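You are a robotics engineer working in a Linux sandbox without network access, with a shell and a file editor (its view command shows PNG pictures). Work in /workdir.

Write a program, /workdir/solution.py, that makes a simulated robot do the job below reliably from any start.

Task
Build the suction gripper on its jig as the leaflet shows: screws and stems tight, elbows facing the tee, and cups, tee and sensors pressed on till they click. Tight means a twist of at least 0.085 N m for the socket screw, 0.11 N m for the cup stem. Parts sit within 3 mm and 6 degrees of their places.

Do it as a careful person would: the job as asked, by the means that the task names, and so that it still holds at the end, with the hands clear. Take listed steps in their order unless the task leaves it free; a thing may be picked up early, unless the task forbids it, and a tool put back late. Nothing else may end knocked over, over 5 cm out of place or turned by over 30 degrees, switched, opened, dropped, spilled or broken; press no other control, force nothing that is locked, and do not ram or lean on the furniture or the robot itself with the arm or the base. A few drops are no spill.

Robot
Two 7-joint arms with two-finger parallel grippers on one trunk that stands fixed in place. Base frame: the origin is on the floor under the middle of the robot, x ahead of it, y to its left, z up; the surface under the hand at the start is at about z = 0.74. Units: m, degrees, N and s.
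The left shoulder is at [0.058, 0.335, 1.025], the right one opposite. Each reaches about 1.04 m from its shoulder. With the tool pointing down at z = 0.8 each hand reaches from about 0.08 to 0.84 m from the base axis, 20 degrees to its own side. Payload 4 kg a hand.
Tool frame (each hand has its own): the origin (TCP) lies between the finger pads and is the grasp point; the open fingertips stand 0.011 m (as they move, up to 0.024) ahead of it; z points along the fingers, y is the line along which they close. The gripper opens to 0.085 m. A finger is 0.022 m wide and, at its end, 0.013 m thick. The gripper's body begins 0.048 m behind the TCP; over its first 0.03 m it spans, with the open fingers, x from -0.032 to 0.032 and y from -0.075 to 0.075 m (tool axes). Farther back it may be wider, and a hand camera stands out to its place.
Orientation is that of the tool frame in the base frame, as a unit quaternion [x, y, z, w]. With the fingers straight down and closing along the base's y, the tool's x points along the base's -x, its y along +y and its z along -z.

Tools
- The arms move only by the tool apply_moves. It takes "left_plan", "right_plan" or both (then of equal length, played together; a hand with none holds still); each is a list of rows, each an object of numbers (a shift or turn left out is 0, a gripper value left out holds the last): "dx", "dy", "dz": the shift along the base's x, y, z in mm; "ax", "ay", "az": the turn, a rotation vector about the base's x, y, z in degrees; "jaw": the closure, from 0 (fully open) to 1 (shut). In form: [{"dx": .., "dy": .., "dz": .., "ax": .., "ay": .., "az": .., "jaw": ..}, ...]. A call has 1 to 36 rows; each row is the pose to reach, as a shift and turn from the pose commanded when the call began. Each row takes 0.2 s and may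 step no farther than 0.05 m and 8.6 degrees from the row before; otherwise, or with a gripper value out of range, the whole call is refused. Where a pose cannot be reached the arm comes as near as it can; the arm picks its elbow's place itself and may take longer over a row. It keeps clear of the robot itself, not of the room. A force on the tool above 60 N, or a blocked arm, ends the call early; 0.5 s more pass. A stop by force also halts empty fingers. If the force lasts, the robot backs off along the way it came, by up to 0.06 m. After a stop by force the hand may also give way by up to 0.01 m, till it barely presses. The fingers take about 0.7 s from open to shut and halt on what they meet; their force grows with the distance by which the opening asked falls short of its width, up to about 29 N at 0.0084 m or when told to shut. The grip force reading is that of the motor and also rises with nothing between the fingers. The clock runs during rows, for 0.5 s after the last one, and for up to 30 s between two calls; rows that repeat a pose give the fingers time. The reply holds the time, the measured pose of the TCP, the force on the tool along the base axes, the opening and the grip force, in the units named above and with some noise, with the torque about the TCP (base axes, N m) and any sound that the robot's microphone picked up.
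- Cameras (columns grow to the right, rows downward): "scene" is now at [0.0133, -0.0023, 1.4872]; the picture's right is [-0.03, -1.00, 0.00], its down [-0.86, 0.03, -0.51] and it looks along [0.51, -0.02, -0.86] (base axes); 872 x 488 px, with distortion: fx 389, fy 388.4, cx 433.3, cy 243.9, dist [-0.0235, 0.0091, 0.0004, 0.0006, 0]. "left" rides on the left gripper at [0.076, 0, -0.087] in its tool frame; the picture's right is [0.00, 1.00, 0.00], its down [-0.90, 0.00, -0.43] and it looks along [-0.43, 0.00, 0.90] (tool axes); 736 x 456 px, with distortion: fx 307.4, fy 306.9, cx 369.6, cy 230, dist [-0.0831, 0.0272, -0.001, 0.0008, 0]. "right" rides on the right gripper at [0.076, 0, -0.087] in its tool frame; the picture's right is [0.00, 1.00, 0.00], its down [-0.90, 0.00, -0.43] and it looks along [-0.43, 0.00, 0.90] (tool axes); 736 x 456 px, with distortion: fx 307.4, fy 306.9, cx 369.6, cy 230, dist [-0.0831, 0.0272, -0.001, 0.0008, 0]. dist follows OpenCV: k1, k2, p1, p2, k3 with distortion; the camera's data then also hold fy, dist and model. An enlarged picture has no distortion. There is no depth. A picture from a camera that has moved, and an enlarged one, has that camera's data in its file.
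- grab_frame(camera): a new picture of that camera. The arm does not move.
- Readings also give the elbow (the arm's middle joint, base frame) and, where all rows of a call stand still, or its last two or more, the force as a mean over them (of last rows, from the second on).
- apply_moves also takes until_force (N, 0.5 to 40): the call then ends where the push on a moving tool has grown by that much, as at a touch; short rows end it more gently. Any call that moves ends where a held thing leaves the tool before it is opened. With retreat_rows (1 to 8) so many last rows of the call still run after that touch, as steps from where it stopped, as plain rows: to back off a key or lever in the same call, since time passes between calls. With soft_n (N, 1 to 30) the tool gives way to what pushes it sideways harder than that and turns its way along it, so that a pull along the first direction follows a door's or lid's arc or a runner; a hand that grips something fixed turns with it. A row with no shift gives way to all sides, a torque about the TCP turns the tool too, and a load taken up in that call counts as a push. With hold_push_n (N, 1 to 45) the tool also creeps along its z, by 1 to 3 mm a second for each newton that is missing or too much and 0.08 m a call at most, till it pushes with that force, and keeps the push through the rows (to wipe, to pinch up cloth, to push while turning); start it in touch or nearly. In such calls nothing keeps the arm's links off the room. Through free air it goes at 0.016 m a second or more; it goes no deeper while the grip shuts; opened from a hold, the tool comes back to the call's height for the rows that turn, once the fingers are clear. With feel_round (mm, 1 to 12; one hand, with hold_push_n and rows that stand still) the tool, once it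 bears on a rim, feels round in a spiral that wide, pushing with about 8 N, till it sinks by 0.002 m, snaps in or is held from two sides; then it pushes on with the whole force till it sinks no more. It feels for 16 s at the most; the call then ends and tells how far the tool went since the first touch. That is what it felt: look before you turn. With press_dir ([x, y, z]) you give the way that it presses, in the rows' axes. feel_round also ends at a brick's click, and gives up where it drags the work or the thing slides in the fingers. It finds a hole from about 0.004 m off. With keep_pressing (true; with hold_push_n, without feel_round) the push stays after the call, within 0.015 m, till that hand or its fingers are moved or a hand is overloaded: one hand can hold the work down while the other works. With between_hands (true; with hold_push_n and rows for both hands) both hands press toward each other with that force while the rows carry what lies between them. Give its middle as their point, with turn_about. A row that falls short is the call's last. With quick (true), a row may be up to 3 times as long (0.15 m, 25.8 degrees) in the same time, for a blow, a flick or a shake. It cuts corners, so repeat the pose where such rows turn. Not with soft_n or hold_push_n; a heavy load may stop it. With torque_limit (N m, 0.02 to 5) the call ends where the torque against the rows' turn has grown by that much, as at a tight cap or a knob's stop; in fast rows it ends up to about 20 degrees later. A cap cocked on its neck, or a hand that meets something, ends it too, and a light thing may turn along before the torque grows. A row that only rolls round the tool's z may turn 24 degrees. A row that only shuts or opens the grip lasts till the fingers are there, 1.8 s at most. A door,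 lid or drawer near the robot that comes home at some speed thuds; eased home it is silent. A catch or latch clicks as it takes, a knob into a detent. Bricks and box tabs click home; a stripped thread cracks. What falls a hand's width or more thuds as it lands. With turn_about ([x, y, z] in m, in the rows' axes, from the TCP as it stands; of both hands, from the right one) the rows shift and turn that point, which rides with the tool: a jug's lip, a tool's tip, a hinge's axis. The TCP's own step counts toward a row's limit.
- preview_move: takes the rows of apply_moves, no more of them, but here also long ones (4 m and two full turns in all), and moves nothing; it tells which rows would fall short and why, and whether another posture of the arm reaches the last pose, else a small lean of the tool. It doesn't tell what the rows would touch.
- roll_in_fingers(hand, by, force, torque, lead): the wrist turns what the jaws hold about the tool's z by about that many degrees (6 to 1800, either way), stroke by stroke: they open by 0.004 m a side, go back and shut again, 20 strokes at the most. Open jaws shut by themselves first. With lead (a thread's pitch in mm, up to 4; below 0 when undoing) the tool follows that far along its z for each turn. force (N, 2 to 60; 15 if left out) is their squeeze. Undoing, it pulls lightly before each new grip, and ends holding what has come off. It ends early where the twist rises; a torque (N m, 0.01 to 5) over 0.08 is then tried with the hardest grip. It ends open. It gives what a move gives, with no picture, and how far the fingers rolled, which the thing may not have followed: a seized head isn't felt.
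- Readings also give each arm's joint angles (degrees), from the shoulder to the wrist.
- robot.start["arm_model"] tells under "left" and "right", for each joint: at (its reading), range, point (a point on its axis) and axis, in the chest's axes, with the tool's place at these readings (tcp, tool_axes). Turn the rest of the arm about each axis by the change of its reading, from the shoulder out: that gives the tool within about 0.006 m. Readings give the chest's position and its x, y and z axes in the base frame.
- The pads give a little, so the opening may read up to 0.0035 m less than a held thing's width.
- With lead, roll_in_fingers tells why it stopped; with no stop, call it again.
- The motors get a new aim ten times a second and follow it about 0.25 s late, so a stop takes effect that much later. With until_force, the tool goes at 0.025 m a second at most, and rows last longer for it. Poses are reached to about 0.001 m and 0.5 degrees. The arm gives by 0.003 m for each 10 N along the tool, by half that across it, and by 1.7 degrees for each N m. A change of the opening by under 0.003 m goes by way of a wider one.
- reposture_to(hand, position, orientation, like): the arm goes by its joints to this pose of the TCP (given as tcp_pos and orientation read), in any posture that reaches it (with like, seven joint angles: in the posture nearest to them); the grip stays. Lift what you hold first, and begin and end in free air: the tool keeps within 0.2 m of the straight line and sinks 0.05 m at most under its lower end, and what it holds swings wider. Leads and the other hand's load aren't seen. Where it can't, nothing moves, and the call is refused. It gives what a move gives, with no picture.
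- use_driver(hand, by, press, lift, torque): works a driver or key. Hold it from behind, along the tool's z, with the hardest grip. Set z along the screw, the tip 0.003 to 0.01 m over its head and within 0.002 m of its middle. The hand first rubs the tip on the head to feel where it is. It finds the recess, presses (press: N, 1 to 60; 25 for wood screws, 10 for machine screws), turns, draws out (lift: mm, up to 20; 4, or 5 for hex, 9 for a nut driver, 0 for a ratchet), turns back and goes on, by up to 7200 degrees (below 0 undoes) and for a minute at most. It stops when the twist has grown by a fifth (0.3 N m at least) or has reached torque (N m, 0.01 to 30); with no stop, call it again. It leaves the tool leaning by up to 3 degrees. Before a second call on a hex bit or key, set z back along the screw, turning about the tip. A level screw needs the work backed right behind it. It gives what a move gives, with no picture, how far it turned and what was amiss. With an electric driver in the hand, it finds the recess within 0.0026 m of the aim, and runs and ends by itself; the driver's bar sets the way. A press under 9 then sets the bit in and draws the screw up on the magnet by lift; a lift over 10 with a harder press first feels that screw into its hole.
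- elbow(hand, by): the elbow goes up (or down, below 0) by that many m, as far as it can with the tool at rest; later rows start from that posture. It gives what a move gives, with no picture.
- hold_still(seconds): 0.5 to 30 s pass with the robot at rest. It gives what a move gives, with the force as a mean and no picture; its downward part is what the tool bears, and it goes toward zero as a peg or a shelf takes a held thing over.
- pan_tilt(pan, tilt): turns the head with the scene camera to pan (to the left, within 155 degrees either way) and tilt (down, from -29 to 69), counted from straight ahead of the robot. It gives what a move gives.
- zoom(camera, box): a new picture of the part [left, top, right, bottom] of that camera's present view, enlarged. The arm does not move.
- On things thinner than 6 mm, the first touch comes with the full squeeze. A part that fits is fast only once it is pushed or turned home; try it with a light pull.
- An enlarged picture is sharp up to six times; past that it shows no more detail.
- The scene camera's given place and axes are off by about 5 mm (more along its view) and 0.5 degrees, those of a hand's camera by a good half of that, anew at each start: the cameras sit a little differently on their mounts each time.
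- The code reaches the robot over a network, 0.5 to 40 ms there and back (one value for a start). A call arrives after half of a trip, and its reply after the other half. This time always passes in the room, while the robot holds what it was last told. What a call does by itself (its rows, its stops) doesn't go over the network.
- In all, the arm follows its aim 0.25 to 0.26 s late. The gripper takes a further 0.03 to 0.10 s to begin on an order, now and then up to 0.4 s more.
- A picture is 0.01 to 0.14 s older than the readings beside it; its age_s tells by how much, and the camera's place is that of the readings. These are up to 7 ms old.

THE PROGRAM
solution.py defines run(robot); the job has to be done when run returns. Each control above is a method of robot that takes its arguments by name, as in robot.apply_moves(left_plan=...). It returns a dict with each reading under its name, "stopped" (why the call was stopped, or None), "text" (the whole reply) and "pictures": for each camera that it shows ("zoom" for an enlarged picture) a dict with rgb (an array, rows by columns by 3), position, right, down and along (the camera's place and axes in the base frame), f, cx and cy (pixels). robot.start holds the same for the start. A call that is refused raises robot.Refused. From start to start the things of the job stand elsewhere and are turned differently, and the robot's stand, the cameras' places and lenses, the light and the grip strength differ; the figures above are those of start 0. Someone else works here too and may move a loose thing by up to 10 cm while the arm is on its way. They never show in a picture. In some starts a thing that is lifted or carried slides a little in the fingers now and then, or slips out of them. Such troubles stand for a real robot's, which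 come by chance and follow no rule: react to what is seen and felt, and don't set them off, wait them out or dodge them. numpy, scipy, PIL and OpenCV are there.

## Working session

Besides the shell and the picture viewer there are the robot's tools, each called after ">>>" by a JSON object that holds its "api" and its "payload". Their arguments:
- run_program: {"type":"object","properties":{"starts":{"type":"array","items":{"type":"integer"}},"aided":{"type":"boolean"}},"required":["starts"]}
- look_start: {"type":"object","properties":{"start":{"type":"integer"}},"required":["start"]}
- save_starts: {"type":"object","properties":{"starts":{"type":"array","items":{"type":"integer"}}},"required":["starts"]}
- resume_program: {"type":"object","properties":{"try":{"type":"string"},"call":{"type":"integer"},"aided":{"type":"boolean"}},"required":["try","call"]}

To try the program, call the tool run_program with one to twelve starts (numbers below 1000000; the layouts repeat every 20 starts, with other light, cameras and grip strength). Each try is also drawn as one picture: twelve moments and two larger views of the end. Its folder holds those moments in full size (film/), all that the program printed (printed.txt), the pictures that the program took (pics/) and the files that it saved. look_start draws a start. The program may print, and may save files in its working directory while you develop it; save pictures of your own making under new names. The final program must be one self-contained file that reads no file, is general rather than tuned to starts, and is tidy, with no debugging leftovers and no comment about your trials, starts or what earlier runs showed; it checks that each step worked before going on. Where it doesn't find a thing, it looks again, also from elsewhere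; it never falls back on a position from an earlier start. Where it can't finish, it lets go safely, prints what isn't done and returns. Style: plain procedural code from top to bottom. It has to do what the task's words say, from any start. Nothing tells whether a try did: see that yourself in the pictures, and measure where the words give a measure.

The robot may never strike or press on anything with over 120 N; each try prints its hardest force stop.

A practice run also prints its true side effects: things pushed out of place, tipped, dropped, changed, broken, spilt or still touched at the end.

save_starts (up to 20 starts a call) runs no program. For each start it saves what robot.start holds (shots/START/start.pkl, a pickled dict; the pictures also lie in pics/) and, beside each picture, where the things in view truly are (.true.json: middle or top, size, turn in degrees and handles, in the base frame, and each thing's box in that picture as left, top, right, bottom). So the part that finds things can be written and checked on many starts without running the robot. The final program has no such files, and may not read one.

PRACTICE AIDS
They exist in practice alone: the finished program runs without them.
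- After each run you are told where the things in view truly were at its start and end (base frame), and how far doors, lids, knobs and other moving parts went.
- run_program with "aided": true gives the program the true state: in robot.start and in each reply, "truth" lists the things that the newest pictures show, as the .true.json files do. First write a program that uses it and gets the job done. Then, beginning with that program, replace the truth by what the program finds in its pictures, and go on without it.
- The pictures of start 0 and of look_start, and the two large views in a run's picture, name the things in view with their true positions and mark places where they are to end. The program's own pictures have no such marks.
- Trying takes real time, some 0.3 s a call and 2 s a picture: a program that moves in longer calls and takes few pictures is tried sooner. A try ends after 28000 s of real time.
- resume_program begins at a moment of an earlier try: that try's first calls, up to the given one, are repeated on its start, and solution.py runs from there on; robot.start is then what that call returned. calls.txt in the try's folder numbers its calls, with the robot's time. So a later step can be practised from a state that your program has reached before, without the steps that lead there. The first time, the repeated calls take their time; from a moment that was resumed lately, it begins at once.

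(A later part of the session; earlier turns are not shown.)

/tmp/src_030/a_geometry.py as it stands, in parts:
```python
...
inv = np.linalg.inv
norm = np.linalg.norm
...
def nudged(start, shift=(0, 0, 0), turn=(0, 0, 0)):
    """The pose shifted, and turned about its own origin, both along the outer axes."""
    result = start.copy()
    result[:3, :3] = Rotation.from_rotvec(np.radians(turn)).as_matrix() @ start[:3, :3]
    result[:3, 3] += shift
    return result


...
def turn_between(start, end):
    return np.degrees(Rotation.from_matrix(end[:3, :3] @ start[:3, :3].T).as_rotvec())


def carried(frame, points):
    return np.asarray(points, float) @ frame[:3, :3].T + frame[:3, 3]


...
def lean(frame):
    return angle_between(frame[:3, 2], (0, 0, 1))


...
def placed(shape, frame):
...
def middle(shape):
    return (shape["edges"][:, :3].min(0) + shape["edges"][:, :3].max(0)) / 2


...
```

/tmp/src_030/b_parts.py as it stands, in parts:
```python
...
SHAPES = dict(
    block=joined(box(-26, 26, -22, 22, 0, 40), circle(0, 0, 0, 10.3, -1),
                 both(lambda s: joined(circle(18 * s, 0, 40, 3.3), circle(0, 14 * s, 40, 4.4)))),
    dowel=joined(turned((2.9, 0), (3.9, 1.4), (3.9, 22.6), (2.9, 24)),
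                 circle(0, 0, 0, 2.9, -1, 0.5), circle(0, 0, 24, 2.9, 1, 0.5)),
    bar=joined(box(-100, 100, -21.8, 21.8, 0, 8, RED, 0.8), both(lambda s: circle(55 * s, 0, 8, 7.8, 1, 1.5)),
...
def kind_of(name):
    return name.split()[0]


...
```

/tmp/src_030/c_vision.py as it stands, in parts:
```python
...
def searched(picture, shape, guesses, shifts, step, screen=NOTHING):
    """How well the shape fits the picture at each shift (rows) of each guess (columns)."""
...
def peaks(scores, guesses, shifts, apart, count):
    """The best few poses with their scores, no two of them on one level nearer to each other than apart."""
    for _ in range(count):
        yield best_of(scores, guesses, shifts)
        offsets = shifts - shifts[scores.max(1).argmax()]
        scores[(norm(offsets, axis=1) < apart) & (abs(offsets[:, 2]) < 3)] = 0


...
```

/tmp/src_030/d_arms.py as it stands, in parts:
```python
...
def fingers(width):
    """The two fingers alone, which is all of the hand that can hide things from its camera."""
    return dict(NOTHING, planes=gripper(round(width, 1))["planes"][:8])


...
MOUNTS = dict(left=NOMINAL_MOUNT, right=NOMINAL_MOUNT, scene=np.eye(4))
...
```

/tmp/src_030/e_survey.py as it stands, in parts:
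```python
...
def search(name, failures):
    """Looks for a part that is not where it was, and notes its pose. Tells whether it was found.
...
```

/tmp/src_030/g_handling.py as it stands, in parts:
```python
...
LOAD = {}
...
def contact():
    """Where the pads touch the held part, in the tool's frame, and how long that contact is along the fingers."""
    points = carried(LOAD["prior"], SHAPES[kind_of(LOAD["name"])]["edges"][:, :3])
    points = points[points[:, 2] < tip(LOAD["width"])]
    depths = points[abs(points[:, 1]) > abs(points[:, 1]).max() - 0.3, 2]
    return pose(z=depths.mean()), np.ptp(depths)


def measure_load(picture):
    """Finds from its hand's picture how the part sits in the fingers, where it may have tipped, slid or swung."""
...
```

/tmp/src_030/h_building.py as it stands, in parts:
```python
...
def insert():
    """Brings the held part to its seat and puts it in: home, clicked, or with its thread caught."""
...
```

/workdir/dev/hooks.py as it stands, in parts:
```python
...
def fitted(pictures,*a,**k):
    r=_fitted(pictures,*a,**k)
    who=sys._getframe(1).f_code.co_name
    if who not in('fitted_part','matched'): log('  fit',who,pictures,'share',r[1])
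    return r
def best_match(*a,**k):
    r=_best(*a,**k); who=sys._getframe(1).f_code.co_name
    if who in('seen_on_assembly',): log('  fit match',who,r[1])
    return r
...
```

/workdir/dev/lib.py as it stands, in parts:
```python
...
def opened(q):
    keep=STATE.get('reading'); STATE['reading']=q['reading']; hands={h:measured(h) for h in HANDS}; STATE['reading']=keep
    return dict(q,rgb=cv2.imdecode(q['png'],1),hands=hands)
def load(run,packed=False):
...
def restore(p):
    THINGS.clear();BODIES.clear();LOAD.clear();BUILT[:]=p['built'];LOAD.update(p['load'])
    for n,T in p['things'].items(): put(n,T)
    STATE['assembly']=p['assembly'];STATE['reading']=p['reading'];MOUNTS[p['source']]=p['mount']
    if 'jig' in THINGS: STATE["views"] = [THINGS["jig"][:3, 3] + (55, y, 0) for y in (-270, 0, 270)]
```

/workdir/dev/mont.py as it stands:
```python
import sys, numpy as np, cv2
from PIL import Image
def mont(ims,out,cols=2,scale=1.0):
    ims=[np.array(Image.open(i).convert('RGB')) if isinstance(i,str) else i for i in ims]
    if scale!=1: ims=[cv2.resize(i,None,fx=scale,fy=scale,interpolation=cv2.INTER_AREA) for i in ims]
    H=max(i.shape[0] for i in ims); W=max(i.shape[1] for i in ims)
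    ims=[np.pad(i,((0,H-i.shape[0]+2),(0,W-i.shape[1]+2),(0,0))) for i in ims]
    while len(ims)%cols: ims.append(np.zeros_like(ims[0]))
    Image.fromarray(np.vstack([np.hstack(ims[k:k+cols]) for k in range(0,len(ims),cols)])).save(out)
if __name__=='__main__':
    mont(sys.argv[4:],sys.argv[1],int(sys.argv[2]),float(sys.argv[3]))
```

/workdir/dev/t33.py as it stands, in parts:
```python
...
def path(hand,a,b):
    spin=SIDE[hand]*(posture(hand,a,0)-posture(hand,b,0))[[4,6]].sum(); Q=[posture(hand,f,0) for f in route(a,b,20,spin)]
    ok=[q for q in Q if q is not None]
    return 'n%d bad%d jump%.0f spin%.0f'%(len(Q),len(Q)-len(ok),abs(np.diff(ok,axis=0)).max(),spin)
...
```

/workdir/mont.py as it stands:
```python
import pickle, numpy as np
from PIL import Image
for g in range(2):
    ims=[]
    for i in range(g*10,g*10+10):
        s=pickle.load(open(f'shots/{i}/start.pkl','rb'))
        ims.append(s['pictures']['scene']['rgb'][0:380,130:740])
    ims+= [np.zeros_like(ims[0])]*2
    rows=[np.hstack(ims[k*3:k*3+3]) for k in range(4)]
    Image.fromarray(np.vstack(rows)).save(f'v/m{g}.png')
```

View /workdir/v.png

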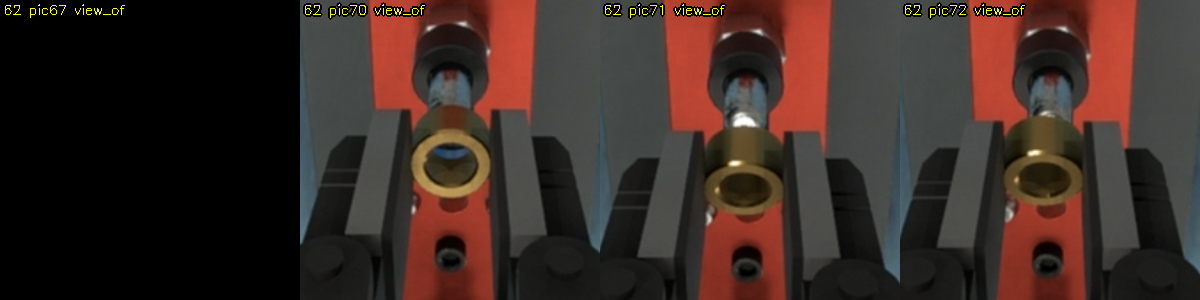

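```bash
cd /workdir; ls dev; grep -l measure_load dev/*.py; cat dev/lib.py; cat src/c_vision.py
```

```text
an1.py
an2.py
an3.py
an4.py
an5.py
an6.py
an7.py
an8.py
an9.py
base.py
crop.py
ds.py
ed.py
ev.py
fin.py
fit.py
hooks.py
lib.py
main.py
main_drop.py
main_flip.py
mk.sh
mont.py
p18.py
p24.py
probe.py
refine.py
rl.sh
show.py
sl.sh
t1.py
t10.py
t11.py
t12.py
t13.py
t14.py
t15.py
t16.py
t17.py
t18.py
t19.py
t2.py
t20.py
t21.py
t22.py
t23.py
t24.py
t25.py
t26.py
t28.py
t29.py
t3.py
t30.py
t31.py
t32.py
t33.py
t34.py
t4.py
t5.py
t6.py
t7.py
t8.py
t9.py
tr.py
tw.py
unused.py
v.py
dev/ev.py
dev/hooks.py
dev/main_flip.py
dev/t10.py
dev/t4.py
dev/t5.py
dev/t6.py
dev/tw.py
import sys,pickle,glob,json,time
sys.path.insert(0,'/workdir/dev')
from mont import mont
for _f in sorted(glob.glob('/workdir/src/[a-z]_*.py')): exec(compile(open(_f).read(),_f,'exec'))
np.set_printoptions(suppress=True,precision=2,linewidth=170)
def oldpic(entry):
    import fit as F
    q=F.corr(entry); c=np.eye(4); c[:3,:3]=np.stack([q['right'],q['down'],q['along']],1); c[:3,3]=q['position']*1000
    return dict(rgb=q['rgb'],camera=c,f=q['f'],centre=np.array([q['cx'],q['cy']]))
def overlay(pic,shape,frame,screen=NOTHING,im=None,col=(255,0,255),crop=None,size=None):
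    im=pic['rgb'].copy() if im is None else im
    e=outline(shape,frame,pic['camera'][:3,3],screen,1500); px=drawn(pic,e,frame)[0] if len(e) else np.zeros((0,2))
    k=1;o=np.zeros(2)
    if crop:
        c=project(pic,carried(frame,shape['corners'])); m=(c.min(0)+c.max(0))/2; half=np.ptp(c,axis=0).max()/2*crop; k=size/2/half; o=m-half
        im=cv2.warpAffine(im,np.array([[k,0,-o[0]*k],[0,k,-o[1]*k]]),(size,size),flags=cv2.INTER_CUBIC)
    for u,v in (px-o)*k:
        if abs(u)<5000 and abs(v)<5000: cv2.circle(im,(int(round(u*16)),int(round(v*16))),14,col,-1,cv2.LINE_AA,4)
    return im
def label(im,t):
    im=np.ascontiguousarray(im); cv2.putText(im,t,(3,14),0,0.45,(0,0,0),3); cv2.putText(im,t,(3,14),0,0.45,(255,255,0),1); return im
def desc(T): return '(%.1f %.1f %.1f) yaw %.1f lean %.1f'%(*T[:3,3],heading(T[:3,0]),lean(T))
def opened(q):
    keep=STATE.get('reading'); STATE['reading']=q['reading']; hands={h:measured(h) for h in HANDS}; STATE['reading']=keep
    return dict(q,rgb=cv2.imdecode(q['png'],1),hands=hands)
def load(run,packed=False):
    run=sorted(glob.glob('/workdir/runs/'+run) or glob.glob('/workdir/runs/'+run+'*'))[0] if not run.startswith('/') else run
    out=[]
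    with open(run+'/pics.pkl','rb') as f:
        while True:
            try: q=pickle.load(f)
            except EOFError: break
            q['size']=np.array(cv2.imdecode(q['png'],1).shape[1::-1]); out.append(q if packed else opened(q))
    return out
class FakeRobot:
    class Refused(Exception): pass
    start={'arm_model':pickle.load(open('/workdir/runs/016_start0/arm.pkl','rb')),'chest position':[0.0006,0.0002,1.0254],'pictures':pickle.load(open('/workdir/shots/0/start.pkl','rb'))['pictures']}
STATE['robot']=FakeRobot()
def restore(p):
    THINGS.clear();BODIES.clear();LOAD.clear();BUILT[:]=p['built'];LOAD.update(p['load'])
    for n,T in p['things'].items(): put(n,T)
    STATE['assembly']=p['assembly'];STATE['reading']=p['reading'];MOUNTS[p['source']]=p['mount']
    if 'jig' in THINGS: STATE["views"] = [THINGS["jig"][:3, 3] + (55, y, 0) for y in (-270, 0, 270)]

# ---------------------------------------------------------------- finding shapes in pictures

HUES = {RED: (5, 20, 0.4), GREEN: (140, 40, 0.3), BLUE: (213, 25, 0.42), BRASS: (40, 35, 0.2), ORANGE: (26, 18, 0.45)}


def project(picture, points):
    local = carried(inv(picture["camera"]), points)
    return local[..., :2] / np.maximum(local[..., 2:], 1.0) * picture["f"] + picture["centre"]


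def sampled(image, pixels, border=cv2.BORDER_CONSTANT):
    pixels = np.clip(pixels, -9999, 9999).astype(np.float32)
    return cv2.remap(image, pixels[..., 0], pixels[..., 1], cv2.INTER_LINEAR, borderMode=border)


def pixels_per_mm(picture, point):
    return picture["f"] / max(carried(inv(picture["camera"]), point)[2], 1.0)


def drawn(picture, edges, frame):
    """Where these edges fall in the picture, and their directions there."""
    pixels = project(picture, carried(frame, edges[:, :3]))
    return pixels, unit(project(picture, carried(frame, edges[:, :3] + 0.1 * edges[:, 3:6])) - pixels)


def within(picture, pixels, margin=4):
    return ((pixels > margin) & (pixels < np.array(picture["rgb"].shape[1::-1]) - margin)).all(-1)


def tones(picture):
    if "tones" not in picture:
        picture["tones"] = cv2.GaussianBlur(np.sqrt(picture["rgb"].astype(np.float32) + 4), (0, 0), 1.0)
    return picture["tones"]


def edge_field(picture):
    """For each pixel, the doubled direction of the edge there, weak ones counting almost as strong ones."""
    if "field" not in picture:
        across, along = (cv2.Sobel(tones(picture), cv2.CV_32F, *order) / 8 for order in ((1, 0), (0, 1)))
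        field = np.dstack([(across ** 2 - along ** 2).sum(2), 2 * (across * along).sum(2)])
        strength = np.sqrt(norm(field, axis=2, keepdims=True)) + 1e-6
        picture["field"] = field / (strength * (strength + 0.25))
    return picture["field"]


def colour_map(picture, colour):
    """How well each pixel fits that colour, from 0 to 1."""
    if colour not in picture:
        smooth = cv2.GaussianBlur(picture["rgb"].astype(np.float32) / 255, (0, 0), 0.8)
        hue, saturation, value = cv2.split(cv2.cvtColor(smooth, cv2.COLOR_RGB2HSV))
        if colour == DARK:
            match = np.clip((0.55 - value / np.percentile(value, 75)) / 0.15, 0, 1)
        else:
            wanted, width, least = HUES[colour]
            match = np.clip(2 - 2 * abs(wrapped(hue - wanted)) / width, 0, 1)
            match *= np.clip((saturation - least) / 0.15, 0, 1)
        picture[colour] = match.astype(np.float32)
    return picture[colour]


def searched(picture, shape, guesses, shifts, step, screen=NOTHING):
    """How well the shape fits the picture at each shift (rows) of each guess (columns)."""
    eye, view = picture["camera"][:3, 3], inv(picture["camera"])
    centre = carried(guesses[0], middle(shape))
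    blur = max(0.5 * step * pixels_per_mm(picture, centre + shifts.mean(0)), 0.7)
    field = cv2.GaussianBlur(edge_field(picture), (0, 0), blur) * np.float32(np.hypot(1, blur / 2))
    cells = np.unique(np.round((shifts - shifts.mean(0)) / (0.25 * norm(centre + shifts.mean(0) - eye))),
                      axis=0, return_inverse=True)[1].ravel()
    scores = np.zeros((len(shifts), len(guesses)))
    for cell in range(cells.max() + 1):
        mean = shifts[cells == cell].mean(0)
        moves = ((shifts[cells == cell] - mean) @ view[:3, :3].T).astype(np.float32)[:, None]

        def swept(points):
            local = carried(view @ frame, points).astype(np.float32) + moves
            return local[..., :2] * (np.float32(picture["f"]) / np.maximum(local[..., 2:], 1)) + picture["centre"]

        for i, guess in enumerate(guesses):
            frame = nudged(guess, mean)
            edges = outline(shape, frame, eye, screen, 140)
            pixels, directions = drawn(picture, edges, frame)
            edges, directions = edges[within(picture, pixels, -20)], directions[within(picture, pixels, -20)]
            if len(edges) < 10:
                continue
            doubled = np.c_[directions[:, 1] ** 2 - directions[:, 0] ** 2, -2 * directions[:, 0] * directions[:, 1]]
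            score = (sampled(field, swept(edges[:, :3])) * doubled).sum((1, 2)) / max(len(edges), 30)
            skin = coloured_skin(shape, frame, eye, screen)
            matches = [sampled(colour_map(picture, colour), swept(skin[skin[:, 6] == colour, :3])).mean(1)
                       for colour in np.unique(skin[:, 6])]
            fit = np.mean(matches, 0) if matches else float((shape["skin"][:, 6] == PLAIN).all())
            scores[cells == cell, i] = score * (0.25 + 0.75 * fit)
    return scores


def coloured_skin(shape, frame, eye, screen):
    own_eye = carried(inv(frame), eye)
    skin = shape["skin"][shape["skin"][:, 6] != PLAIN]
    skin = thinned(skin[(unit(own_eye - skin[:, :3]) * skin[:, 3:6]).sum(1) > 0.25], 60)
    skin = skin[in_sight(skin[:, :3], own_eye, shape["planes"])]
    return skin[in_sight(carried(frame, skin[:, :3]), eye, screen["planes"])]


def best_of(scores, guesses, shifts):
    shift, guess = np.unravel_index(scores.argmax(), scores.shape)
    return nudged(guesses[guess], shifts[shift]), scores.max()


def peaks(scores, guesses, shifts, apart, count):
    """The best few poses with their scores, no two of them on one level nearer to each other than apart."""
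    for _ in range(count):
        yield best_of(scores, guesses, shifts)
        offsets = shifts - shifts[scores.max(1).argmax()]
        scores[(norm(offsets, axis=1) < apart) & (abs(offsets[:, 2]) < 3)] = 0


def best_match(picture, shape, guesses, shifts, step, screen=NOTHING):
    return best_of(searched(picture, shape, guesses, shifts, step, screen), guesses, shifts)


def edge_offsets(picture, pixels, directions, reach):
    """How far beside each pixel the picture has an edge of that direction, and whether it has one."""
    normals = directions[:, ::-1] * (1, -1)
    steps = np.arange(-reach - 2, reach + 2.01, 0.5)
    line = pixels[:, None] + steps[None, :, None] * normals[:, None]
    profile = sum(sampled(tones(picture), line + aside * directions[:, None], cv2.BORDER_REPLICATE)
                  for aside in (-3, -1.5, 0, 1.5, 3)) / 5
    slope = 2 * norm(ndimage.gaussian_filter1d(profile, 1.2, axis=1, order=1, mode="nearest"), axis=2)
    before, here, after = slope[:, 3:-5], slope[:, 4:-4], slope[:, 5:-3]
    merit = np.where((here >= before) & (here >= after) & (here > 0.07), here / (here + 0.3), 0)
    best = np.argmax(merit * np.exp(-(steps[4:-4] / reach) ** 2), axis=1)
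    rows = np.arange(len(pixels))
    before, here, after = before[rows, best], here[rows, best], after[rows, best]
    offsets = steps[4:-4][best] + 0.25 * (before - after) / np.minimum(before - 2 * here + after, -1e-6)
    return offsets, normals, merit[rows, best] * within(picture, pixels)


def fitted(pictures, shape, guess, slack, screen=NOTHING, reach=2.0, prior=None):
    """Moves the shape from the guess on to the edges in the pictures.

    slack holds how far it may be from the prior: three shifts and three turns along the outer axes.
    Gives the pose, and the share of the shape's visible edges that the pictures bear out.
    """
    prior = guess if prior is None else prior
    slack = np.maximum(np.array(slack, float), 1e-3)
    frame, share = guess, 0.0
    for stage in (1.0, 0.6, 0.35, 0.15, 0.0):
        rows, wants, merits, widths = [], [], [], []
        for picture in pictures:
            edges = outline(shape, frame, picture["camera"][:3, 3], screen, 900)
            pixels, directions = drawn(picture, edges, frame)
            shown = within(picture, pixels)
            if shown.sum() < 6:
                continue
            edges, pixels, directions = edges[shown], pixels[shown], directions[shown]
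            points = carried(frame, edges[:, :3])
            scale = pixels_per_mm(picture, points.mean(0))
            width = max(stage * reach * scale, 0.45 * scale, 2.0)
            offsets, normals, merit = edge_offsets(picture, pixels, directions, np.ceil(width))
            pull = np.stack([((project(picture, points + axis * 0.01) - pixels) * normals).sum(1) * 100
                             for axis in np.eye(3)], 1)
            rows.append(np.c_[pull, np.radians(np.cross(points - frame[:3, 3], pull))])
            wants.append(offsets)
            merits.append(merit)
            widths.append(np.full(len(merit), width))
        if not rows:
            return guess, 0.0
        rows, wants, merits, widths = (np.concatenate(item) for item in (rows, wants, merits, widths))
        astray = np.r_[frame[:3, 3] - prior[:3, 3], turn_between(prior, frame)]
        step = np.zeros(6)
        for _ in range(8):
            weights = merits / (1 + (3 * (wants - rows @ step) / widths) ** 2) ** 2 / widths ** 2
            weights *= min(1.0, 150 / len(weights))
            step = np.linalg.solve(rows.T * weights @ rows + np.diag(slack ** -2),
                                   rows.T * weights @ wants - astray / slack ** 2)
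        frame = nudged(frame, step[:3], step[3:])
        share = float(np.mean(np.minimum(merits * 2.5, 1) * (np.abs(wants - rows @ step) < widths - 0.9)))
    return frame, share
```

```bash
cd /workdir; grep -h "< measure_load" runs/030_start*/printed.txt | python3 -c "
import sys,re
import numpy as np
for l in sys.stdin:
    m=re.search(r'TRUE \[(.*?)\]',l)
    if m:
        e=np.array(m.group(1).split(','),float)
        if np.hypot(e[0],e[1])>1.3 or abs(e[2])>2: print(l.strip()[:170])
" | head -50; grep -h "< measure_load" runs/030_start*/printed.txt | wc -l; ls -la runs/030_start62 | head -20; du -sh runs
```

```text
0
total 25536
drwxr-xr-x   4 agent agent     4096 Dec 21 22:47 .
drwxr-xr-x 109 agent agent     4096 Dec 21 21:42 ..
-rw-r--r--   1 agent agent    32203 Jan  1  1970 calls.txt
drwxr-xr-x   2 agent agent     4096 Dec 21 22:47 film
-rw-r--r--   1 agent agent  1356645 Jan  1  1970 film.png
-rw-r--r--   1 agent agent    48120 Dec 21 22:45 out.txt
drwxr-xr-x   2 agent agent    20480 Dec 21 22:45 pics
-rw-r--r--   1 agent agent 24549832 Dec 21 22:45 pics.pkl
-rw-r--r--   1 agent agent       40 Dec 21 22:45 printed.txt
-rw-r--r--   1 agent agent   102994 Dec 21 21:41 solution.py
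2.8G	runs
```

```bash
cd /workdir; cat dev/t10.py; cat dev/hooks.py; grep -h "< measure_load" runs/030_start*/out.txt | python3 -c "
import sys,re
import numpy as np
for l in sys.stdin:
    m=re.search(r'TRUE \[(.*?)\]',l)
    if m:
        e=np.array(m.group(1).split(','),float)
        if np.hypot(e[0],e[1])>1.6 or abs(e[2])>2.2: print(l.strip()[:170])
" | head -50; grep -h "< measure_load" runs/030_start*/out.txt | wc -l; ls runs/*/pics.pkl | wc -l
```

```text
# measure_load vs truth on first views (cached)
import sys,os; sys.path.insert(0,'/workdir/dev')
from lib import *
if not os.path.exists('/tmp/loads.pkl'):
    S=[]
    for run in sorted(glob.glob('/workdir/runs/02[12]*')):
        P=load(run)
        for i,p in enumerate(P):
            L=p['load']
            if p['tag']!='view_of' or not L or p['opening']>L['width']+2 or P[i-1]['tag']=='view_of' or p['source']!=L['hand']: continue
            k=kind_of(L['name']); c=carried(p['tool']@L['pose'],middle(SHAPES[k]))
            ts=[t for t in p['truth'] if t['name'].endswith({'dowel':'pin'}.get(k,k)) and norm(np.array(t['centre'])*1000-c)<14]
            p['t']=ts[0] if ts else None; p['run']=run[-11:]; S.append(p)
    pickle.dump(S,open('/tmp/loads.pkl','wb'))
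S=pickle.load(open('/tmp/loads.pkl','rb')); D=collections.defaultdict(list)
for p in S:
    restore(p); k=kind_of(LOAD['name'])
    if len(sys.argv)>1 and k not in sys.argv[1:]: continue
    before=LOAD['pose']; measure_load(dict(p))
    if p['t'] is None: print(p['run'],p['n'],k,np.round(LOAD['pose'][:3,3]-before[:3,3],1)); continue
    t=carried(inv(p['tool']),np.array(p['t']['centre'])*1000)
    e0,e1=(t-carried(T,middle(SHAPES[k])) for T in(before,LOAD['pose']))
    D[k].append(np.r_[e0,e1])
    if abs(e1[0])>1.6 or abs(e1[2])>2: print(p['run'],p['n'],k,'prior err',np.round(e0,1),'err',np.round(e1,1),'tilt',p['t']['tilt'],'%.1f'%(180-lean(LOAD['pose'])))
for k,v in D.items(): v=np.array(v); print('%-7s'%k,len(v),'prior mean',np.round(v[:,:3].mean(0),2),'sd',np.round(v[:,:3].std(0),2),'| meas mean',np.round(v[:,3:].mean(0),2),'sd',np.round(v[:,3:].std(0),2))

# ---- dev hooks
import pickle,sys,time,traceback
OUT=open('out.txt','w',buffering=1); DEPTH=[0]; NPIC=[0]; CAP=[3000]; TAG=['']
def desc(T): return '(%.1f %.1f %.1f y%.1f l%.1f)'%(*T[:3,3],heading(T[:3,0]),lean(T))
def short(v):
    if isinstance(v,np.ndarray): return desc(v) if v.shape==(4,4) else str(np.round(v,1).tolist()) if v.size<8 else 'arr'
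    if isinstance(v,(float,np.floating)): return '%.2f'%v
    if isinstance(v,dict): return 'pic%d'%v['n'] if 'n' in v else '.'
    if isinstance(v,(list,tuple)): return '['+' '.join(short(x) for x in v[:6])+']'
    return str(v)
def log(*a): print('%6.1f'%STATE.get('reading',{}).get('clock',0),' '*DEPTH[0]+' '.join(x if isinstance(x,str) else short(x) for x in a),file=OUT)
_photo=photo; _act=act; NCALL=[0]
def act(control,**kw):
    r=_act(control,**kw); NCALL[0]+=1
    if r.get('clock',0)>CAP[0]: raise RuntimeError('dev time cap')
    if control=='zoom': STATE['raw']=camera_pose(r['pictures']['zoom'])
    if 'truth' in r and control in('zoom','grab_frame'): STATE['truth']=r['truth']
    for h in HANDS:
        if control!='zoom' and h+'_elbow' in r and (r[h+'_elbow'][2]<1.08 or TAG[1:]) and (kw.get('hand')==h or h+'_plan' in kw): log('ELBOW #%d'%NCALL[0],control,h,measured(h),reading(h,'elbow')*1000,reading(h,'joint angles').round())
    heard=[l for l in r['text'].splitlines() if 'heard' in l]
    if control!='zoom' and (r['stopped'] or heard or 'hold_push_n' in kw):
        h=kw.get('hand') or ('left' if 'left_plan' in kw else 'right')
        log('! #%d'%NCALL[0],h,measured(h),'F',reading(h,'wrist_force'),'op',opening(h),*heard,str(r['stopped'] or '').replace('the force on the tool changed by as much as was asked','force').replace('; the commanded pose is now the measured','')[:110],str({k:round(float(v),1) for k,v in kw.items() if k in('hold_push_n','feel_round')} or ''))
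    return r
def photo(camera,point=None,span=None):
    p=_photo(camera,point,span)
    q={k:v for k,v in p.items() if k!='rgb'}; q['png']=cv2.imencode('.jpg',p['rgb'],[cv2.IMWRITE_JPEG_QUALITY,97])[1]
    q.update(raw=STATE['raw'],tag=TAG[0] or sys._getframe(1).f_code.co_name,point=point,truth=STATE.get('truth'),reading={k:v for k,v in STATE['reading'].items() if k not in('pictures','truth','text')},mount=MOUNTS[camera].copy(),scene_mount=MOUNTS['scene'].copy(),
      things=dict(THINGS),load=dict(LOAD),built=list(BUILT),assembly=STATE.get('assembly'),n=NPIC[0],call=NCALL[0])
    with open('pics.pkl','ab') as f: pickle.dump(q,f)
    p['n']=NPIC[0]; NPIC[0]+=1
    return p
def truth_near(name,point):
    word={'dowel':'pin'}.get(kind_of(name),kind_of(name))
    c=[t for t in STATE.get('truth') or [] if t['name'].endswith(word)]
    if not c: return ''
    t=min(c,key=lambda t:norm(np.array(t['centre'])*1000-point))
    return 'TRUE %s y%s t%s'%(short(np.array(t['centre'])*1000-point),t['yaw'],t['tilt'])
def traced(fname,enter=True,after=None):
    f=globals()[fname]
    def g(*a,**k):
        if enter: log('>',fname,'#%d'%NCALL[0],*a)
        DEPTH[0]+=1; t=time.process_time()
        try: r=f(*a,**k)
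        finally: DEPTH[0]-=1
        t=time.process_time()-t
        log("<",fname,*(() if enter else a[:1] if fname=="choose_grip" else a[:3]),'=',r,*(after(r,*a) if after else ()),'%.0fs'%t if t>2 else '')
        return r
    globals()[fname]=g
def _mid(name,T): return carried(T,middle(SHAPES[kind_of(name)]))
def _where(name): return (THINGS[name],truth_near(name,BODIES[name]['centre'])) if name in THINGS else ()
for n in 'survey build_in search push_out hand_over set_down insert tighten run_down'.split(): traced(n)
_screw_home=screw_home
def screw_home(h,n):
    r=_screw_home(h,n)
    if 'truth' in STATE['robot'].start:
        withdraw(h,28 if 'stem' in n else 18,20); view_of(h,n); log('< ended',n,truth_near(n,_mid(n,seat_of(n))))
    return r
for n in 'calibrate find_fixture measure_fixture choose_grip pick carry is_fast start_thread press_till_click inspect sight_assembly askew pinch'.split(): traced(n,False)
traced('look',False,lambda r,h,n:_where(n)); traced('examine',True,lambda r,n,p,*a:(truth_near(n,p if r[1] is None else _mid(n,r[1])),)); traced('way_out',False)
traced('find_loose_part',False,lambda r,n,p:_where(n))
traced('measure_load',False,lambda r,p:(LOAD['pose'],'prior',LOAD['prior'],truth_near(LOAD['name'],_mid(LOAD['name'],load_pose()))))
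traced('seen_on_assembly',False,lambda r,p,n:('seat',seat_of(n),truth_near(n,_mid(n,seat_of(n)))))
traced('push_down',False,lambda r,*a:('foot',load_pose()))
_twist=twist
def twist(h,a):
    r=_twist(h,a); log('twist',r,'yaw',tool_yaw(tool(h)),'op',opening(h)); return r
_fitted=fitted; _best=best_match; _spots=spots
def fitted(pictures,*a,**k):
    r=_fitted(pictures,*a,**k)
    who=sys._getframe(1).f_code.co_name
    if who not in('fitted_part','matched'): log('  fit',who,pictures,'share',r[1])
    return r
def best_match(*a,**k):
    r=_best(*a,**k); who=sys._getframe(1).f_code.co_name
    if who in('seen_on_assembly',): log('  fit match',who,r[1])
    return r
def spots(kind,pictures,*a,**k):
    r=_spots(kind,pictures,*a,**k)
    log('  spots',pictures,*[str(x.round().astype(int).tolist()) for x in r]); return r
_matched=matched
def matched(p,*a):
    r=_matched(p,*a); log('  fit matched',p,r[0],r[1]); return r
789.2   < measure_load pic50 = None (-0.6 -0.1 25.7 y45.1 l179.8) prior (-0.2 0.0 25.7 y45.0 l180.0) TRUE [1.4, 1.1, 0.3] y-150.0 t0
967.2   < measure_load pic65 = None (-0.2 0.3 58.7 y-0.4 l179.8) prior (-0.5 0.0 58.7 y-0.0 l180.0) TRUE [1.7, 0.7, -1.0] y-176.0 t3
527.6   < measure_load pic33 = None (0.9 -0.1 52.8 y104.7 l179.7) prior (0.4 -0.0 52.8 y105.0 l180.0) TRUE [-0.8, -1.7, -1.9] y-134.0 t0
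853.7   < measure_load pic50 = None (1.1 0.0 25.4 y1.5 l180.0) prior (0.0 0.0 25.4 y-0.0 l180.0) TRUE [-0.3, 0.6, -5.2] y-93.0 t0
893.2   < measure_load pic53 = None (-0.4 -0.1 26.1 y44.9 l179.7) prior (-0.0 0.0 26.0 y45.0 l180.0) TRUE [-1.1, -1.3, -0.4] y-118.0 t0
1204.4   < measure_load pic69 = None (-1.2 -0.4 70.6 y-0.1 l179.6) prior (-1.4 0.0 70.5 y-0.0 l180.0) TRUE [0.5, 2.6, 0.5] y-169.0 t3
1226.4   < measure_load pic70 = None (-14.4 0.0 68.2 y-0.0 l167.9) prior (-14.1 0.0 68.3 y-0.0 l168.0) TRUE [-0.9, -3.3, 6.1] y-168.0 t11
503.8   < measure_load pic34 = None (-6.2 -0.0 38.9 y31.8 l158.9) prior (-5.9 0.0 38.9 y31.7 l159.0) TRUE [3.0, 1.4, 1.0] y-77.0 t9
510.4   < measure_load pic35 = None (-6.3 -0.0 38.9 y31.9 l159.0) prior (-5.9 0.0 38.9 y31.7 l159.0) TRUE [2.6, 1.0, 2.6] y-79.0 t22
516.3   < measure_load pic36 = None (-6.3 -0.0 38.9 y32.0 l159.0) prior (-5.9 0.0 38.9 y31.7 l159.0) TRUE [2.8, 1.5, 2.4] y-79.0 t22
564.2   < measure_load pic37 = None (-5.7 0.0 39.0 y31.6 l159.1) prior (-5.9 0.0 38.9 y31.7 l159.0) TRUE [4.5, 4.0, 6.5] y-68.0 t70
596.5   < measure_load pic38 = None (-5.3 0.1 39.0 y31.7 l159.0) prior (-5.9 0.0 38.9 y31.7 l159.0) TRUE [3.7, 4.3, 6.9] y-69.0 t70
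629.0   < measure_load pic39 = None (-5.9 0.0 38.9 y31.7 l159.0) prior (-5.9 0.0 38.9 y31.7 l159.0) TRUE [4.4, 3.7, 7.9] y-69.0 t71
661.3   < measure_load pic40 = None (-6.1 0.0 38.9 y31.7 l159.0) prior (-5.9 0.0 38.9 y31.7 l159.0) TRUE [3.1, 3.9, 7.0] y-69.0 t69
565.1   < measure_load pic33 = None (0.6 -0.1 52.2 y90.0 l179.9) prior (0.1 -0.0 52.2 y90.0 l180.0) TRUE [-1.1, -1.6, -0.8] y-121.0 t0
952.6   < measure_load pic55 = None (-0.4 1.1 27.1 y15.2 l176.6) prior (-0.2 0.0 27.1 y15.0 l180.0) TRUE [0.9, 1.5, 0.9] y47.0 t5
139.6   < measure_load pic21 = None (1.2 0.2 39.4 y-75.0 l179.6) prior (0.0 -0.0 39.3 y-75.0 l180.0) TRUE [0.9, 1.4, -0.7] y-45.0 t1
378.2   < measure_load pic30 = None (0.6 -0.0 39.5 y135.0 l179.8) prior (0.2 0.0 39.4 y135.0 l180.0) TRUE [1.9, 0.8, 0.2] y-153.0 t0
598.7   < measure_load pic36 = None (-0.5 0.4 52.4 y89.2 l179.7) prior (-0.2 0.0 52.4 y90.0 l180.0) TRUE [4.8, 9.3, -10.5] y-119.0 t25
604.0   < measure_load pic37 = None (-13.7 0.1 56.3 y89.6 l162.0) prior (-13.9 0.0 56.3 y90.0 l162.0) TRUE [9.7, 17.2, -3.2] y-121.0 t39
1073.7   < measure_load pic70 = None (2.2 0.0 25.9 y15.0 l179.9) prior (0.3 -0.0 25.8 y15.0 l180.0) TRUE [-0.1, -4.5, -6.4] y-117.0 t1
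1079.6   < measure_load pic71 = None (0.8 -0.0 27.4 y15.0 l180.0) prior (0.3 -0.0 27.3 y15.0 l180.0) TRUE [0.4, -0.7, -3.5] y-124.0 t16
1088.3   < measure_load pic72 = None (3.2 0.0 26.9 y15.7 l162.5) prior (3.1 -0.0 26.9 y15.7 l162.0) TRUE [0.4, -2.3, -4.0] y-124.0 t15
228
84
```

```bash
cd /workdir; cat > dev/t35.py <<'EOF'
# build /tmp/loads2.pkl: all measure_load pictures with truth
import sys,os,re; sys.path.insert(0,'/workdir/dev')
from lib import *
S=[]
for run in sorted(glob.glob('/workdir/runs/0[23]*/pics.pkl')):
    run=os.path.dirname(run)
    if int(run.split('/')[-1][:3])<22: continue
    used={int(m) for m in re.findall(r'< measure_load pic(\d+)',open(run+'/out.txt').read())}
    try: P=load(run,True)
    except Exception as e: print(run,e); continue
    for i,p in enumerate(P):
        L=p['load']
        if p['n'] not in used or not p.get('truth'): continue
        k=kind_of(L['name']); c=carried(p['tool']@L['pose'],middle(SHAPES[k]))
        ts=sorted([t for t in p['truth'] if t['name'].endswith({'dowel':'pin'}.get(k,k))],key=lambda t:norm(np.array(t['centre'])*1000-c))
        p['t']=ts[0] if ts and norm(np.array(ts[0]['centre'])*1000-c)<35 else None; p['run']=run.split('/')[-1]; p['first']=P[i-1]['n'] not in used
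        p['truth']=None; S.append(p)
pickle.dump(S,open('/tmp/loads2.pkl','wb')); print(len(S))
for p in S:
    if p['t'] is None: print(p['run'],p['n'],p['load']['name'],'no truth'); continue
    k=kind_of(p['load']['name']); e=carried(inv(p['tool']),np.array(p['t']['centre'])*1000)-carried(p['load']['prior'],middle(SHAPES[k]))
    if k=='elbow': e-=p['load']['prior'][:3,0]*0
    tl=lean(p['tool']@p['load']['prior'])
    if p['first'] and (norm(e)>3 or abs(p['t']['tilt']-tl)>6): print(p['run'],p['n'],k,np.round(e,1),'tilt',p['t']['tilt'],'exp %.0f'%tl)
EOF
OMP_NUM_THREADS=1 python3 dev/t35.py
```

```text
898
022_start11 58 tee no truth
022_start13 72 tee no truth
022_start14 52 tee no truth
022_start15 52 tee no truth
022_start4 60 tee no truth
022_start4 61 tee no truth
022_start4 62 tee no truth
022_start4 63 tee no truth
022_start4 64 tee no truth
022_start4 65 tee no truth
022_start4 66 tee no truth
022_start4 70 tee no truth
022_start5 110 tee no truth
022_start6 51 elbow [-1.   0.1  8.1] tilt 26 exp 0
022_start6 65 tee no truth
022_start8 86 tee no truth
022_start9 56 screw [-3.   0.4 -2. ] tilt 2 exp 0
023_start17 32 dowel [-0.6 -0.9 -1.6] tilt 179 exp 0
023_start17 46 dowel [ 0.5  0.1 -1. ] tilt 180 exp 0
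023_start18 69 elbow [ 0.2  0.3 -0.8] tilt 180 exp 0
023_start18 110 tee no truth
023_start21 86 spacer [ 3.1 -0.2 -1.1] tilt 0 exp 0
023_start21 95 tee no truth
023_start22 146 tee no truth
023_start22 147 tee no truth
023_start23 58 dowel [-0.  -0.1 -0. ] tilt 180 exp 0
023_start24 70 elbow [-0.2 -0.5 -0.5] tilt 179 exp 0
023_start26 61 elbow [-0.7 -0.1 -0.4] tilt 180 exp 0
023_start26 79 spacer [-0.4 -0.6  0. ] tilt 180 exp 0
023_start27 47 dowel [-0.2  0.1 -0.1] tilt 180 exp 0
023_start27 54 dowel [-0.1  0.5 -1.7] tilt 180 exp 0
025_start28 101 tee no truth
025_start29 100 cup [-0.7 -0.9 -1.6] tilt 7 exp 0
025_start29 102 tee no truth
025_start29 103 tee no truth
025_start31 128 tee no truth
025_start33 138 sensor [0.3 0.1 4.7] tilt 14 exp 2
025_start34 54 elbow [-1.6 -0.4  2.6] tilt 2 exp 0
025_start34 93 spacer [-0.1  0.2 -1.6] tilt 180 exp 0
025_start36 42 dowel [ 0.9  0.3 -0.8] tilt 180 exp 0
025_start36 57 dowel [ 0.1 -0.5  2.4] tilt 180 exp 0
025_start38 23 block [ 0.9  0.6 -3.8] tilt 1 exp 0
025_start39 63 spacer [-1.   0.4  0. ] tilt 180 exp 0
025_start39 108 tee no truth
026_start40 43 dowel [-1.6 -0.7  1.6] tilt 180 exp 0
026_start40 83 bar [-2.7 -0.6  1.4] tilt 179 exp 0
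026_start41 169 tee no truth
026_start43 77 stem [ 3.6 -1.  -0.7] tilt 22 exp 0
026_start43 86 cup [-1.5 -1.  -1.5] tilt 8 exp 0
026_start43 104 tee no truth
026_start43 105 tee no truth
026_start43 106 tee no truth
026_start43 126 sensor [ 3.5 -0.2  3.8] tilt 22 exp 3
026_start44 51 elbow [0.4 0.2 0.1] tilt 179 exp 0
026_start44 58 elbow [-1.8  0.1  0.3] tilt 179 exp 0
026_start44 99 tee no truth
026_start45 35 dowel [ 1.4  1.1 -1. ] tilt 180 exp 0
026_start46 37 dowel [-0.5 -0.2 -0. ] tilt 180 exp 0
026_start46 54 bar [-1.6  0.3 -0.1] tilt 180 exp 0
026_start47 38 stem [-3.3 -0.1  0.3] tilt 0 exp 0
026_start47 76 cup [-2.6 -0.2  2. ] tilt 3 exp 0
026_start47 101 tee no truth
026_start48 111 bar [-0.4 -0.1  3. ] tilt 0 exp 0
026_start49 88 cup [ 0.1 -1.2 -0.5] tilt 7 exp 0
026_start49 121 tee no truth
026_start50 157 stem [-1.3  0.  -3. ] tilt 1 exp 0
026_start51 61 elbow [-0.7  0.3  0.7] tilt 178 exp 0
026_start51 105 tee no truth
027_start1 15 block [-0.4  0.   5.5] tilt 0 exp 0
027_start1 25 bar [ 3.5 -0.2 -5. ] tilt 90 exp 90
027_start12 18 dowel [-2.5 -0.3  1.7] tilt 1 exp 0
027_start12 31 bar [ 3.6 -0.  -4.1] tilt 3 exp 0
028_start12 15 block [-19.7  -0.4   5.4] tilt 52 exp 0
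030_start53 57 tee no truth
030_start54 55 tee no truth
030_start55 32 dowel [ 0.4  0.2 -1.7] tilt 180 exp 0
030_start55 66 tee no truth
030_start55 67 tee no truth
030_start56 50 elbow [0.  0.7 4.9] tilt 0 exp 0
030_start56 63 tee no truth
030_start57 61 tee no truth
030_start58 21 dowel [-0.8  0.7  4.8] tilt 1 exp 0
030_start58 69 sensor [-4.2 -0.3 11.8] tilt 3 exp 2
030_start59 34 screw [-0.1  1.4 -1.1] tilt 9 exp 0
030_start59 70 tee no truth
030_start60 57 tee no truth
030_start60 61 sensor [-1.   0.1  5.9] tilt 3 exp 3
030_start61 55 tee no truth
030_start62 36 stem [10.  -0.5 10.8] tilt 25 exp 0
030_start62 70 spacer [-2.4 -0.2  5.9] tilt 1 exp 0
030_start63 55 tee no truth
030_start63 56 tee no truth
```

```bash
cd /workdir; cat > dev/t36.py <<'EOF'
# candidates of measure_load with score/share/error -> /tmp/cands{part}.pkl
import sys,os,re; sys.path.insert(0,'/workdir/dev')
from lib import *
S=[p for p in pickle.load(open('/tmp/loads2.pkl','rb')) if p['t'] is not None]
part=int(sys.argv[1]); out=[]; t0=time.time()
for p in S[part::2]:
    restore(p); k=kind_of(LOAD['name']); picture=opened(p)
    t=carried(inv(p['tool']),np.array(p['t']['centre'])*1000)
    err=lambda T:np.r_[t-carried(T,middle(SHAPES[k])),min(p['t']['tilt'],180-p['t']['tilt'])-lean(p['tool']@T)]
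    pads, length = contact()
    to_load = inv(pads) @ LOAD["prior"]
    shape = placed(SHAPES[k], to_load)
    view, screen = dict(picture, camera=MOUNTS[LOAD["hand"]]), fingers(picture["opening"])
    shifts = np.array([(x, 0, z) for x in np.arange(-5.6, 5.7, 0.8) for z in np.arange(-4.8, 16, 0.8)])
    tips, tipping = ((-4, 0, 4), 7) if length < 2 else ([0], 1)
    C=[]
    unlikely = 0.01 * shifts[:, 0] ** 2 + np.minimum(0.02 * shifts[:, 2] ** 2, 0.1)
    for fam,swings in enumerate(([0],[0], [s for s in range(-45, 46, 3) if abs(s)>4])):
        guesses = [nudged(pads, turn=(a, b, 0)) for a in tips for b in swings]
        raw=searched(view, shape, guesses, shifts, 0.8, screen)
        sc=raw-(unlikely[:,None] if fam==0 else 0.001*shifts[:,:1]**2)
        for guess,score in peaks(sc,guesses,shifts,2.5,1 if fam==0 else 2):
            prior = guess if fam or abs(guess[2, 3] - pads[2, 3]) > 2.5 else pads
            seen, share = fitted([view], shape, guess, (1.4, 0.25, 0.45, tipping, 1.2, 3), screen, 1.5, prior)
            s2=best_match(view,shape,[seen],np.zeros((1,3)),0.8,screen)[1]
            C.append(dict(fam=fam,score=score,s2=s2,share=share,err=err(seen@to_load),shift=(seen[:3,3]-pads[:3,3]),swing=turn_between(pads,seen)[1]))
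    e0=err(LOAD['prior']); measure_load(picture)
    out.append(dict(run=p['run'],n=p['n'],kind=k,first=p['first'],C=C,e0=e0,old=err(LOAD['pose'])))
pickle.dump(out,open('/tmp/cands%d.pkl'%part,'wb')); print(len(out),time.time()-t0)
EOF
export OMP_NUM_THREADS=1; (timeout 560 python3 dev/t36.py 0 & timeout 560 python3 dev/t36.py 1; wait)
```

```text
428 307.1327290534973
427 311.40771222114563
```

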